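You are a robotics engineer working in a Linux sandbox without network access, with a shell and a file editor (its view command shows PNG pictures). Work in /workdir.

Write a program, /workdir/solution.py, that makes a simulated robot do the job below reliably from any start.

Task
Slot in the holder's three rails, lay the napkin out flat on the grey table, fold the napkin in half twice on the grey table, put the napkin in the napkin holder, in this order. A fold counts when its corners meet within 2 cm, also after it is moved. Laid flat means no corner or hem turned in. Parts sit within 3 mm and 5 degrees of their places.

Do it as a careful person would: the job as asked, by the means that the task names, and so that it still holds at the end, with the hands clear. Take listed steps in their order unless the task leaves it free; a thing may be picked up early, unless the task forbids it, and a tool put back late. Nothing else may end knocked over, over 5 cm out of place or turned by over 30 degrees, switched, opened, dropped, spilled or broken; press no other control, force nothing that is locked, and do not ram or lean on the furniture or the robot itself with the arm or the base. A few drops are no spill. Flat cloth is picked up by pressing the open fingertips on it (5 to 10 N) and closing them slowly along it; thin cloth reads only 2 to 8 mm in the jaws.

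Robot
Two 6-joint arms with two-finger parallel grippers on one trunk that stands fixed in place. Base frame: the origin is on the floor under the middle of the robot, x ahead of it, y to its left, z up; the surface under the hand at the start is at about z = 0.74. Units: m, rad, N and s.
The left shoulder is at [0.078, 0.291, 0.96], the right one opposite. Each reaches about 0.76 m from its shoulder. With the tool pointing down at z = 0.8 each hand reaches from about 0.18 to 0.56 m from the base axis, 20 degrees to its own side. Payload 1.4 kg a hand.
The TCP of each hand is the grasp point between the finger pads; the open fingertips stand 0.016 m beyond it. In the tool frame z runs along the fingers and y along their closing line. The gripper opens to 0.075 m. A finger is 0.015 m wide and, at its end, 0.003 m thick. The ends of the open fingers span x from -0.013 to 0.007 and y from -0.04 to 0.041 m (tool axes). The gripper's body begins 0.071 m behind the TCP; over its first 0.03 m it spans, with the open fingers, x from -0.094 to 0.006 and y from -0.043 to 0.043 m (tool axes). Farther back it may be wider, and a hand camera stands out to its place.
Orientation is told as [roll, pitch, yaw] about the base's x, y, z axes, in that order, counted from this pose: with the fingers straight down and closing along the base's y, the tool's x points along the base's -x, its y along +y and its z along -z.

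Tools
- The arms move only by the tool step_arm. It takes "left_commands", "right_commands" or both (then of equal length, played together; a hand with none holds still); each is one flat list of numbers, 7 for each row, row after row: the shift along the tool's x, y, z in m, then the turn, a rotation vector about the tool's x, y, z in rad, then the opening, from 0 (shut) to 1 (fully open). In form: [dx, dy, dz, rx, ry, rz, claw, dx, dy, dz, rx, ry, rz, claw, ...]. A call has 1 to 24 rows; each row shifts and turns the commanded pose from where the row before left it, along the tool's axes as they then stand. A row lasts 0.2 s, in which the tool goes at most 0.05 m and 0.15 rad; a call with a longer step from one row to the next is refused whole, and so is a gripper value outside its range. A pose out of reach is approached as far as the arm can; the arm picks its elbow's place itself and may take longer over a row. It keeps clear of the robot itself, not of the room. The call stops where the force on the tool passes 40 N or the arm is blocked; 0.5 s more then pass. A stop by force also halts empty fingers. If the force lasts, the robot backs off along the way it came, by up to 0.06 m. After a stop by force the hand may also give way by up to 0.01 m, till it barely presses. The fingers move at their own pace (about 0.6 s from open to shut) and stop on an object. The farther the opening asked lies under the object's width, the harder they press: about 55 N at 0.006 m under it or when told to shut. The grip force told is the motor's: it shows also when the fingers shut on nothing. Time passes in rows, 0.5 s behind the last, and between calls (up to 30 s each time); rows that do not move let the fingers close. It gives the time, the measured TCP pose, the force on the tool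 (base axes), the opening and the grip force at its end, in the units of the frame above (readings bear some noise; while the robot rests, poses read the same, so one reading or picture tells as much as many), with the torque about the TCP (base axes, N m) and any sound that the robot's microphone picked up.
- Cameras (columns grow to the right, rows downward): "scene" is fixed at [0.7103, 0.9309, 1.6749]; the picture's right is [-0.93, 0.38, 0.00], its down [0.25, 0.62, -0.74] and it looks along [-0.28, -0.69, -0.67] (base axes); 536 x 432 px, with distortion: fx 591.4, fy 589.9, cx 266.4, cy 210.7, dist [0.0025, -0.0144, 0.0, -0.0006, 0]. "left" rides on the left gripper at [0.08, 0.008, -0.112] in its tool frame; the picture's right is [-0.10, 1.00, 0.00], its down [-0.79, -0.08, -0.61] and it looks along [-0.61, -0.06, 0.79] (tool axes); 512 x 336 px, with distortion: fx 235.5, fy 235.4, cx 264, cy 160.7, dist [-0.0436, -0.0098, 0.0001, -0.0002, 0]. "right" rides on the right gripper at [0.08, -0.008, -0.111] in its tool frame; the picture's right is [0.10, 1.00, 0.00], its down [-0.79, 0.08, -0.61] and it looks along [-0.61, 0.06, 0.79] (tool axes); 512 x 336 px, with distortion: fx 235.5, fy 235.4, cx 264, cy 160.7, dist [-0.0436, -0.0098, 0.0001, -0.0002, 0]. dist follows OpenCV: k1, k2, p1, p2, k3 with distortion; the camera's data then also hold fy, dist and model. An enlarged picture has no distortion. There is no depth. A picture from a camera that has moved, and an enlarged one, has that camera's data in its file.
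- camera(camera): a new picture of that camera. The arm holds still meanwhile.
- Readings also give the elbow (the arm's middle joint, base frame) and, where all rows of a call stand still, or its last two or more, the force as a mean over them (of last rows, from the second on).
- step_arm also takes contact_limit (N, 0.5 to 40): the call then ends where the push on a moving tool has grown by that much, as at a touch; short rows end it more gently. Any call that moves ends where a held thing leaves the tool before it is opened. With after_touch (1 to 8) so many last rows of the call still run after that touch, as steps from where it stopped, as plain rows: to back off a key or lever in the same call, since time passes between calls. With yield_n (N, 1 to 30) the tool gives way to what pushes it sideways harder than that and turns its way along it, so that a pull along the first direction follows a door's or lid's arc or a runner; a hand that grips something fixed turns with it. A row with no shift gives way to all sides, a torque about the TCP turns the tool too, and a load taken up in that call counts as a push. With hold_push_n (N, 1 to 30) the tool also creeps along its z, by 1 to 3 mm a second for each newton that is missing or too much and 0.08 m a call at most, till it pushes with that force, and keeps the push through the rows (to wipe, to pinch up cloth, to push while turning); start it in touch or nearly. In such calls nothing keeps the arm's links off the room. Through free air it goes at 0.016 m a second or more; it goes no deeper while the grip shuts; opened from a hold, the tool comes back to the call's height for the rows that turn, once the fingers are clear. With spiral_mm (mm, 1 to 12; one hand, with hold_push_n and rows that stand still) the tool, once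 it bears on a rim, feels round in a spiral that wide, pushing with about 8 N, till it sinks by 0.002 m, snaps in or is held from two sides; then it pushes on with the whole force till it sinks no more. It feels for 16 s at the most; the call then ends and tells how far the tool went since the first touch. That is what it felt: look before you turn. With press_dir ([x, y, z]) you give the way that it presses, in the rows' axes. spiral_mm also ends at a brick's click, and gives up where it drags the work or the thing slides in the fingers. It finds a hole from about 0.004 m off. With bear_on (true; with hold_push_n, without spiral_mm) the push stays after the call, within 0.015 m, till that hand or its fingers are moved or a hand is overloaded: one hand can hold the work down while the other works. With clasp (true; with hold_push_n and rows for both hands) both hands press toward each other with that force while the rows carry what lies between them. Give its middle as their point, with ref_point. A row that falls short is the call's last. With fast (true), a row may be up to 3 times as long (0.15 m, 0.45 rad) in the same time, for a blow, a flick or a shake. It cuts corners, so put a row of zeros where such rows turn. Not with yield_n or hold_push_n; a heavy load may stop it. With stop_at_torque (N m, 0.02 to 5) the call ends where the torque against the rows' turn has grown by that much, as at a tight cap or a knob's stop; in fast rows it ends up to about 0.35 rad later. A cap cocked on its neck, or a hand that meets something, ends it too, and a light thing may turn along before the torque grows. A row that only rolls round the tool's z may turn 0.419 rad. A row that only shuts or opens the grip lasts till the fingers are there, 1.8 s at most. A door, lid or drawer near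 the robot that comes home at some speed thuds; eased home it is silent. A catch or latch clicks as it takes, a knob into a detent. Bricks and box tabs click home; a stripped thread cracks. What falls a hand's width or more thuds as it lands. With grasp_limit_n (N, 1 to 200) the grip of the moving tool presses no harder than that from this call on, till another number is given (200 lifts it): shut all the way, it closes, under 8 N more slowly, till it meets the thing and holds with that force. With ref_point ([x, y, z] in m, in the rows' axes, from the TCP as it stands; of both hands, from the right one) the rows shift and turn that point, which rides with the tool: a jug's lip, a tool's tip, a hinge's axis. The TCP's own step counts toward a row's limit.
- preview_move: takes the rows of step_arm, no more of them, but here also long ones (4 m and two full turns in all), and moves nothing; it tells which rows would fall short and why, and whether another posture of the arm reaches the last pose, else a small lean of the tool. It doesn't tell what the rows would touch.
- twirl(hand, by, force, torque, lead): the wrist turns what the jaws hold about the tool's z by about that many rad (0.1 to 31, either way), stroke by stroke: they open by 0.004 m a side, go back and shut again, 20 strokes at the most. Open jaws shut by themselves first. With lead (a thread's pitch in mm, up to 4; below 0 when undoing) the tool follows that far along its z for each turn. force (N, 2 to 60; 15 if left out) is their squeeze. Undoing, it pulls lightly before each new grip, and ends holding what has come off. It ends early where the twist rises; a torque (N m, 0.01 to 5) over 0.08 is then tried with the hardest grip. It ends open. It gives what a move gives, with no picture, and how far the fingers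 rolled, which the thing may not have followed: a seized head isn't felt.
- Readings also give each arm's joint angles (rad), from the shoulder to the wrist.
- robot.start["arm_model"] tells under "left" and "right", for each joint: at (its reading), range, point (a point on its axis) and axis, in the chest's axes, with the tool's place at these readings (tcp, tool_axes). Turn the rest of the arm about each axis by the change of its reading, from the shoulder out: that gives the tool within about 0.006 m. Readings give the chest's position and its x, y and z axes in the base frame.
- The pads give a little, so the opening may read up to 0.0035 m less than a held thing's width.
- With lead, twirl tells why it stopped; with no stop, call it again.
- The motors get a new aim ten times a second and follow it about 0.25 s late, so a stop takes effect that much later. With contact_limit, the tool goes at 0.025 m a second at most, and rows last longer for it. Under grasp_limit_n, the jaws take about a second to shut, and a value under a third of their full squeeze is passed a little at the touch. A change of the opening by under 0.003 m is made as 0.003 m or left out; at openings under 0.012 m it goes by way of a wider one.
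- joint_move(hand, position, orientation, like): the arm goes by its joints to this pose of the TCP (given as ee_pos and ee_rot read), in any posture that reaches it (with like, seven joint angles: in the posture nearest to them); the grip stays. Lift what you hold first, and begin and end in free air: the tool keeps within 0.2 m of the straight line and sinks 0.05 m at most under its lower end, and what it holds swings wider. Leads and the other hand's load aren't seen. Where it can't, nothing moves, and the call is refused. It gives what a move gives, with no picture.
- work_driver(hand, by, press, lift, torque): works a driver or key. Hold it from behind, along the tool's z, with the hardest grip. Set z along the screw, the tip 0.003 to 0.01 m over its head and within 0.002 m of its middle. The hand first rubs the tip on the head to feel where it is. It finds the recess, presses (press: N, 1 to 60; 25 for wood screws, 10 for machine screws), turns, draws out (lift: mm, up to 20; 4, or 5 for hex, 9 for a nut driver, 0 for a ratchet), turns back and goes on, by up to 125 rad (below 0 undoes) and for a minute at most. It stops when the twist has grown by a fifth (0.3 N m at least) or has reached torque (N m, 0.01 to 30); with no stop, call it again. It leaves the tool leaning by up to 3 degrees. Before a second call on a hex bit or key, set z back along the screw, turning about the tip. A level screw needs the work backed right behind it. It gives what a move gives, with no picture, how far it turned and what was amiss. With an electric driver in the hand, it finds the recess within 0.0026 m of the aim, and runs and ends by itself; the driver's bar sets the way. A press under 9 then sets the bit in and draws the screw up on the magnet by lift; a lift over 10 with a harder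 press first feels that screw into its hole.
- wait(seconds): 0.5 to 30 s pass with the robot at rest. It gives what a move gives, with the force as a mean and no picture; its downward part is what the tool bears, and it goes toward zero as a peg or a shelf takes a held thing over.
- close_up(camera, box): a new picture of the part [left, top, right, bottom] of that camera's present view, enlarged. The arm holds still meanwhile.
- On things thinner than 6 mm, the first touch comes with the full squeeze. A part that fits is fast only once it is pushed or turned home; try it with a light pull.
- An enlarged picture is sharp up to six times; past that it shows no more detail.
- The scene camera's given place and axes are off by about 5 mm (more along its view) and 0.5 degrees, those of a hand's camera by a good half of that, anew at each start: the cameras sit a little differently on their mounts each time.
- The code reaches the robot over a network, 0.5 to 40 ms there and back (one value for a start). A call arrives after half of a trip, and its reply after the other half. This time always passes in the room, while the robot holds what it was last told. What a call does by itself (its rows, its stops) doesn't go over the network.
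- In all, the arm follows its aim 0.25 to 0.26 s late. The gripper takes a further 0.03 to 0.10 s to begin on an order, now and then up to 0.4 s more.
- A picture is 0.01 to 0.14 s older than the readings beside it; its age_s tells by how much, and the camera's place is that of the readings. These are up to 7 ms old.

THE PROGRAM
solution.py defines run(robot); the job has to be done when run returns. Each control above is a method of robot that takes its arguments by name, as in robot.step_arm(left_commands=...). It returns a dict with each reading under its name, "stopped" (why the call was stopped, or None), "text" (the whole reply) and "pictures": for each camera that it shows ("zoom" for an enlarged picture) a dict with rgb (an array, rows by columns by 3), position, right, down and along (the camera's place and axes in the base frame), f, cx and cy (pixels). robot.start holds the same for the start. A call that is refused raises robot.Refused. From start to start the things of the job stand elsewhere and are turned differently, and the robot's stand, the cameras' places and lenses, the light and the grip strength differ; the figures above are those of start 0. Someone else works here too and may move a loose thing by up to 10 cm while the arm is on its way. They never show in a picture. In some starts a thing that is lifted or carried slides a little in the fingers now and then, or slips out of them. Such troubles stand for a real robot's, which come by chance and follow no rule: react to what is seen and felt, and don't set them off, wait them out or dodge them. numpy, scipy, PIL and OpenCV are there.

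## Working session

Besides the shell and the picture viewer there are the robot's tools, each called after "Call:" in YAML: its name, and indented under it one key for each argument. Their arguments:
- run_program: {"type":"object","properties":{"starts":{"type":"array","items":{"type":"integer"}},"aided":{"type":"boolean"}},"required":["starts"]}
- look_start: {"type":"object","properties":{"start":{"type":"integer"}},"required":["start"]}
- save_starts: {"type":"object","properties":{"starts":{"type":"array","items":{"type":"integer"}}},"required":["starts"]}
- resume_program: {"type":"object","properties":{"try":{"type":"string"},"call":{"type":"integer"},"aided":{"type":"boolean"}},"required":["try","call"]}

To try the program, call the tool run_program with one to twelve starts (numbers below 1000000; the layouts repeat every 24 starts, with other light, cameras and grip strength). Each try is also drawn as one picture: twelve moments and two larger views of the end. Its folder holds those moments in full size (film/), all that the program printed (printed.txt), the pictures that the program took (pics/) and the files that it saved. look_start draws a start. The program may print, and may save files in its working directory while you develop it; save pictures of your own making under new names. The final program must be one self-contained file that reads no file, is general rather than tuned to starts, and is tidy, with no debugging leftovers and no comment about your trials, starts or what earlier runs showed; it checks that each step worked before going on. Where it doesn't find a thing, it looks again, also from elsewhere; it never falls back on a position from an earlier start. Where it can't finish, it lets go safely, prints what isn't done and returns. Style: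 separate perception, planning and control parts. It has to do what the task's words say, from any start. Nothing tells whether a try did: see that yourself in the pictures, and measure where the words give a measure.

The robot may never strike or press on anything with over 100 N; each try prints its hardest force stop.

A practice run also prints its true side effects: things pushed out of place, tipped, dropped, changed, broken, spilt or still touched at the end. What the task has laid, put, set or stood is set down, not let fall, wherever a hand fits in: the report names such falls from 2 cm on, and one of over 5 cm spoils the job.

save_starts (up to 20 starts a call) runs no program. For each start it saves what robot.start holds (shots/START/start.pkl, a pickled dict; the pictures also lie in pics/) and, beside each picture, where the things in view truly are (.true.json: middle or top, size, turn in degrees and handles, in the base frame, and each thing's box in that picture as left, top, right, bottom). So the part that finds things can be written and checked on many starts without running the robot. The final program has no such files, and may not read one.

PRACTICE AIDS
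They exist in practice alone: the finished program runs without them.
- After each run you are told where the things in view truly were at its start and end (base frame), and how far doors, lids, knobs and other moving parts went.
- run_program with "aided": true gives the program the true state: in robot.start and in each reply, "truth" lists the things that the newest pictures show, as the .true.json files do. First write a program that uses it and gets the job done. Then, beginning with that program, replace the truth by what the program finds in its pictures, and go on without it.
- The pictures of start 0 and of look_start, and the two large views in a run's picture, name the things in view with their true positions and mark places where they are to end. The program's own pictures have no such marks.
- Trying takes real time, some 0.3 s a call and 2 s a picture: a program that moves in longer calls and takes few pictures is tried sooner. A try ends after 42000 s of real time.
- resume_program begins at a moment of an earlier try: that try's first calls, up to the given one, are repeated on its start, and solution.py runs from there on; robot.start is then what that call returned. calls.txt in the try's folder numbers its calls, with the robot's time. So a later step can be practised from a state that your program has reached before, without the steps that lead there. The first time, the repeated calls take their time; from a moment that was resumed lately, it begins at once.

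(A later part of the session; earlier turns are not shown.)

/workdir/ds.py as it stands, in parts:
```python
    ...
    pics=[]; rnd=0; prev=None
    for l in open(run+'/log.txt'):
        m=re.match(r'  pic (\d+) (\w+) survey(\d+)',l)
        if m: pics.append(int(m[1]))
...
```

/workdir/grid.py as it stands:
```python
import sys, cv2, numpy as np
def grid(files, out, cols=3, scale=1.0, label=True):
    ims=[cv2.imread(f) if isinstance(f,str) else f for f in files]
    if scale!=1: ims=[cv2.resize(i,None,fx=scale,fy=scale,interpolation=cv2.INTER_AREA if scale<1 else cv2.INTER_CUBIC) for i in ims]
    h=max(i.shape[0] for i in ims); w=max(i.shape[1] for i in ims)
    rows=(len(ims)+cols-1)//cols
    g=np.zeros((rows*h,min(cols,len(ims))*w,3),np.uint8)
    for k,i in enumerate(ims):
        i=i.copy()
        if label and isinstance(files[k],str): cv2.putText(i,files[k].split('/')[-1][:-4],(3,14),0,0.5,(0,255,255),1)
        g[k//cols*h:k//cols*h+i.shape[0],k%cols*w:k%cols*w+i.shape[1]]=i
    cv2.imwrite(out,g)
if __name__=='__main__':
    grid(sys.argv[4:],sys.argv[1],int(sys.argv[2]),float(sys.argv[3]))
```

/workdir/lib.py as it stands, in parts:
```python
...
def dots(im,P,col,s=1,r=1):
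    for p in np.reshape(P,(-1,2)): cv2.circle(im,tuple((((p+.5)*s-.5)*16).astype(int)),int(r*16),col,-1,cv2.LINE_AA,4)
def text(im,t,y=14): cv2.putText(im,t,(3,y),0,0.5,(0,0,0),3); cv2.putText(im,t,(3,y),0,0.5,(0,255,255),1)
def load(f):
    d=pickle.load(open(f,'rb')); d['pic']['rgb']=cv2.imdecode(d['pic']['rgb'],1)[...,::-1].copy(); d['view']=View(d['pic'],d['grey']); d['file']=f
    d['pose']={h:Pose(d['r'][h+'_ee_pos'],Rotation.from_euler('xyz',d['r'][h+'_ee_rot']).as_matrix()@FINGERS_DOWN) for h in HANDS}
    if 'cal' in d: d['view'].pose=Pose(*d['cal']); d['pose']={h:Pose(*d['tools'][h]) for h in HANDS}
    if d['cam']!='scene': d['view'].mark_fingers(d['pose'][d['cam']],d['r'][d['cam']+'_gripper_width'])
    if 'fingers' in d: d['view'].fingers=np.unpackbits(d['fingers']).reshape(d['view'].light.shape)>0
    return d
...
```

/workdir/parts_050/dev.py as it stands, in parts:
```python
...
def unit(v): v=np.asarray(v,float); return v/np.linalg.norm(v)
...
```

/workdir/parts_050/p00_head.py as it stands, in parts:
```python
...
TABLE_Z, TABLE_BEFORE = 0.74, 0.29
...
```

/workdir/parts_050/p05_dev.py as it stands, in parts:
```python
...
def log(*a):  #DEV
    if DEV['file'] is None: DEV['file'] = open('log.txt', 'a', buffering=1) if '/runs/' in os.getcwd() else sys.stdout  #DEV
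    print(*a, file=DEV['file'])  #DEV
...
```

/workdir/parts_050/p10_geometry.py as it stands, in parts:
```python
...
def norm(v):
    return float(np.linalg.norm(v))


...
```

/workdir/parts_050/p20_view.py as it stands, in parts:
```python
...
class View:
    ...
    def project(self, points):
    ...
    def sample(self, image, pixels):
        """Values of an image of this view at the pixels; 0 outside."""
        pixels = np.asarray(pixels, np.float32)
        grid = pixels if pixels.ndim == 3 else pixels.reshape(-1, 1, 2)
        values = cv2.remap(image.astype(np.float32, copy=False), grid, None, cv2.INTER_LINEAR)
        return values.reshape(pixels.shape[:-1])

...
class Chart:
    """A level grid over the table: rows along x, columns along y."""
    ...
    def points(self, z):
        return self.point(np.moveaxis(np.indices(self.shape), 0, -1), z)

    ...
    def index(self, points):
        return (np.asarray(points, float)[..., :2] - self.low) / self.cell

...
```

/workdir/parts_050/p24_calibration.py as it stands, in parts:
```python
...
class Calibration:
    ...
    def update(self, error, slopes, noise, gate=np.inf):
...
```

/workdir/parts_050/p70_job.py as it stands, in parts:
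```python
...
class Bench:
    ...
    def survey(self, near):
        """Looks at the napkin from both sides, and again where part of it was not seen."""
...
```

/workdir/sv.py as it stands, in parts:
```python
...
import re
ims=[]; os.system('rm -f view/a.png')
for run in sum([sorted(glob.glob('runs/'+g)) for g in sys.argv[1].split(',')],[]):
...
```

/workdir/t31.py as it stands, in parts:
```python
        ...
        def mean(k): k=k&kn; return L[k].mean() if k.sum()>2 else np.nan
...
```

```bash
cd /workdir; cat > dv.py <<'E'
# python dv.py 'selector on s' cols cell maxn
from lib import *
import re
S=pickle.load(open('ds.pkl','rb')); ims=[]; seen=set(); os.system('rm -f view/a.png'); R=float(sys.argv[5]) if len(sys.argv)>5 else .17
for s in S:
    k=int(s['run'].split('start')[1])
    if not eval(sys.argv[1]) or (s['rnd']==0 and k%24 in seen) or len(ims)>=int(sys.argv[4]): continue
    seen.add(k%24); pics=[]; n=0
    for l in open('runs/'+s['run']+'/log.txt'):
        m=re.match(r'  pic (\d+) (\w+) survey(\d+)',l)
        if m: pics.append(int(m[1]))
        if l.startswith('GRIPS'):
            if l.strip()==s['line']: break
            pics=[]
    v=load(f"runs/{s['run']}/rec/{pics[1]:03d}.pkl")['view']; ch=Chart(s['centre']-R,s['centre']+R,float(sys.argv[3])); px=v.project(ch.points(TABLE_Z+.001))
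    im=np.dstack([v.sample(v.rgb[...,j],px) for j in (2,1,0)]); im=np.clip(im*(175/np.exp(v.grey[2])),0,255).astype(np.uint8)[::-1,::-1].copy()
    at=lambda p:(np.array(im.shape[:2])-1-ch.index(p))[::-1]
    for t in s['tips']: dots(im,at(t['point']),(255,255,0),1,1.5); cv2.putText(im,f"{t['flaw']:.1f}",tuple(at(t['point']-.014*t['inward']).astype(int)+[-10,4]),0,.36,(120,0,0),1)
    for i,p in enumerate(s['oc']): cv2.putText(im,str(i),tuple(at(p).astype(int)+[-4,4]),0,.42,(0,255,0),1)
    text(im,f"{s['run'][:3]}_{k}:{s['rnd']} {s['line'].split()[-1]}"); ims.append(im)
grid(ims,'view/a.png',int(sys.argv[2])); print(len(ims))
E
python dv.py "s['rnd']==0" 7 0.00125 21
```

```text
20
```

View /workdir/view/a.png

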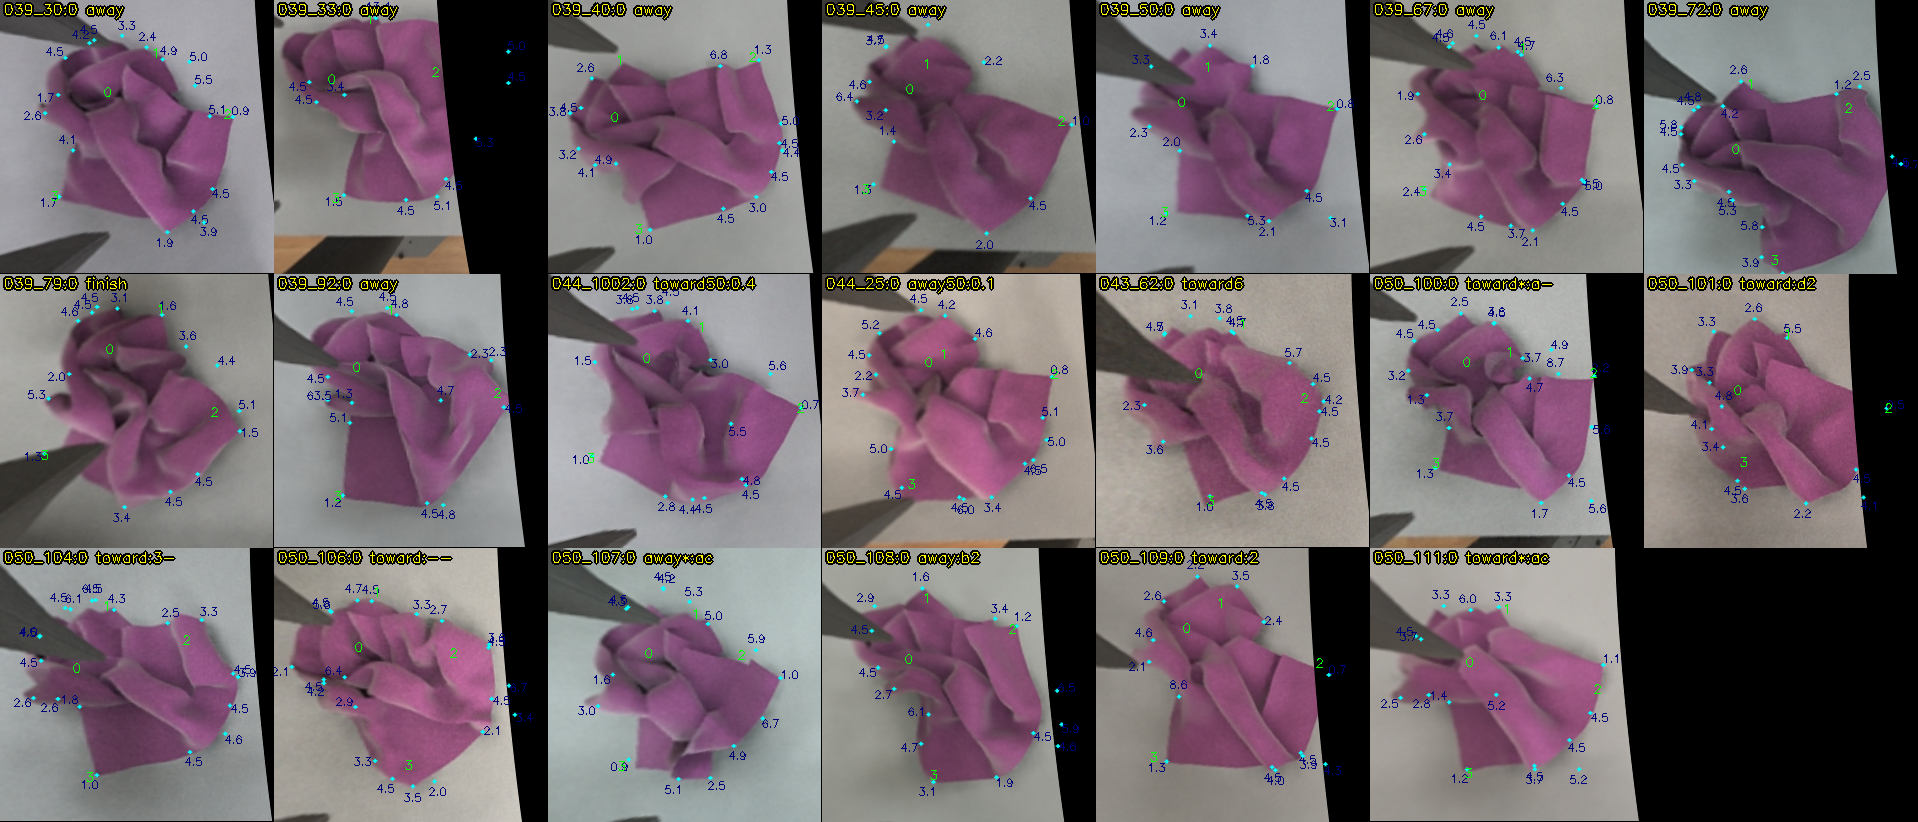

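```bash
cd /workdir; cat > t33.py <<'E'
from lib import *
from scipy.optimize import minimize
S=pickle.load(open('ds.pkl','rb'))
def adj(a,b,k='ids'): return any((i-j)%2 for i in a[k] for j in b[k])
for s in S:
    T=s['tips'][:s['nch']]; rows=[]; y=[]; A=s['area']/.109
    for i,a in enumerate(T):
        for b in T[:i]:
            span=norm(a['point']-b['point']); ln=unit(b['point']-a['point'])
            if span<.15: continue
            side=np.cross(ln,s['pts']-a['point'])[:,2]; al=sum(1-max(h@t for h in c['hems']) for c,t in ((a,ln),(b,-ln)))
            f={k:float(a['F'][k])+float(b['F'][k]) for k in a['F'] if k!='area'}
            f.update(lf=np.log(np.clip(a['flaw'],.8,4.5)*np.clip(b['flaw'],.8,4.5)),short=max(0,.33-span),shortA=A*max(0,.33-span),long=min(max(0,span-.34),.1),al=al,alA=al*A,outer=min(side.max(),-side.min()),outerA=A*min(side.max(),-side.min()),same=min(np.cross(ln,a['inward'])[2]*np.cross(ln,b['inward'])[2],.4))
            rows.append(f); y.append(adj(a,b,'ids6')*np.prod([np.interp(c['d'],(.015,.03,.06),(1,.6,.2)) for c in (a,b)]))
    s['rows']=rows; s['y']=np.array(y)
S=[s for s in S if s['rows']]
cats=(('first',lambda s:s['rnd']==0),('<.35',lambda s:s['rnd'] and s['open']<.35),('<.5',lambda s:s['rnd'] and .35<=s['open']<.5),('<.7',lambda s:.5<=s['open']<.7),('>.7',lambda s:s['open']>=.7))
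G=np.concatenate([[i]*len(s['y']) for i,s in enumerate(S)]); Y=np.concatenate([s['y'] for s in S]); W=np.array([1 if s['open']<.7 else .3 for s in S]); R=[r for s in S for r in s['rows']]
def fit(keys):
    X=np.array([[r[k] for k in keys] for r in R]); sd=X.std(0); X=(X-X.mean(0))/sd
    def f(w):
        e=np.exp(-X@w); Z=np.bincount(G,e); N=np.bincount(G,e*(Y+.003))
        return -(W*np.log(N/Z)).sum()/W.sum()+.002*w@w, X.T@(W[G]*e*((Y+.003)/N[G]-1/Z[G]))/W.sum()+.004*w
    r=minimize(f,np.zeros(len(keys)),jac=True,method='L-BFGS-B',bounds=[(-6,6)]*len(keys)); c=X@r.x
    return r.fun,r.x/sd,c
def rate(c): return [round(float(np.mean([s['y'][c[G==i].argmin()] for i,s in enumerate(S) if sel(s)])),2) for n,sel in cats]
print('best',rate(-Y)); keys=[]
for _ in range(9):
    k=min((k for k in R[0] if k not in keys),key=lambda k:fit(keys+[k])[0]); keys.append(k); l,w,c=fit(keys); print(dict(zip(keys,w.round(2).tolist())),round(l,3),rate(c))
for keys in (['lf','a70','long','outer'],['lf','a70','long','outerA','shortA'],['lf','long','outer','short']):
    l,w,c=fit(keys); print(dict(zip(keys,w.round(2).tolist())),round(l,3),rate(c))
E
python t33.py
```

```text
best [0.81, 0.51, 0.79, 0.87, 0.94]
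{'lf': 2.67} 1.658 [0.5, 0.18, 0.27, 0.42, 0.52]
{'lf': 2.49, 'outerA': 38.59} 1.452 [0.43, 0.19, 0.36, 0.46, 0.71]
{'lf': 2.24, 'outerA': 53.28, 'shortA': 32.06} 1.39 [0.5, 0.21, 0.42, 0.52, 0.78]
{'lf': 2.27, 'outerA': 46.56, 'shortA': 36.49, 'long': 65.89} 1.36 [0.53, 0.21, 0.43, 0.54, 0.77]
{'lf': 2.16, 'outerA': 47.97, 'shortA': 36.03, 'long': 66.88, 'shadow': 3.72} 1.341 [0.56, 0.19, 0.44, 0.54, 0.77]
{'lf': 2.01, 'outerA': 41.15, 'shortA': 30.18, 'long': 73.14, 'shadow': 3.89, 'a70': 3.21} 1.33 [0.57, 0.21, 0.4, 0.55, 0.77]
{'lf': 1.92, 'outerA': 48.67, 'shortA': 41.5, 'long': 59.14, 'shadow': 3.72, 'a70': 7.49, 'far': 4.78} 1.307 [0.61, 0.21, 0.47, 0.55, 0.77]
{'lf': 2.64, 'outerA': 48.91, 'shortA': 43.82, 'long': 58.91, 'shadow': 3.38, 'a70': 9.17, 'far': 5.29, 'wide': -0.27} 1.292 [0.6, 0.18, 0.5, 0.6, 0.78]
{'lf': 2.49, 'outerA': 44.66, 'shortA': 39.73, 'long': 60.68, 'shadow': 3.23, 'a70': 12.31, 'far': 5.37, 'wide': -0.25, 'hull': -0.23} 1.281 [0.6, 0.22, 0.48, 0.6, 0.78]
{'lf': 2.26, 'a70': 5.23, 'long': 69.15, 'outer': 11.16} 1.398 [0.5, 0.22, 0.41, 0.46, 0.71]
{'lf': 2.15, 'a70': 3.02, 'long': 71.44, 'outerA': 39.67, 'shortA': 30.66} 1.35 [0.56, 0.19, 0.41, 0.54, 0.77]
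{'lf': 2.35, 'long': 67.47, 'outer': 23.02, 'short': 16.37} 1.374 [0.5, 0.17, 0.43, 0.55, 0.77]
```

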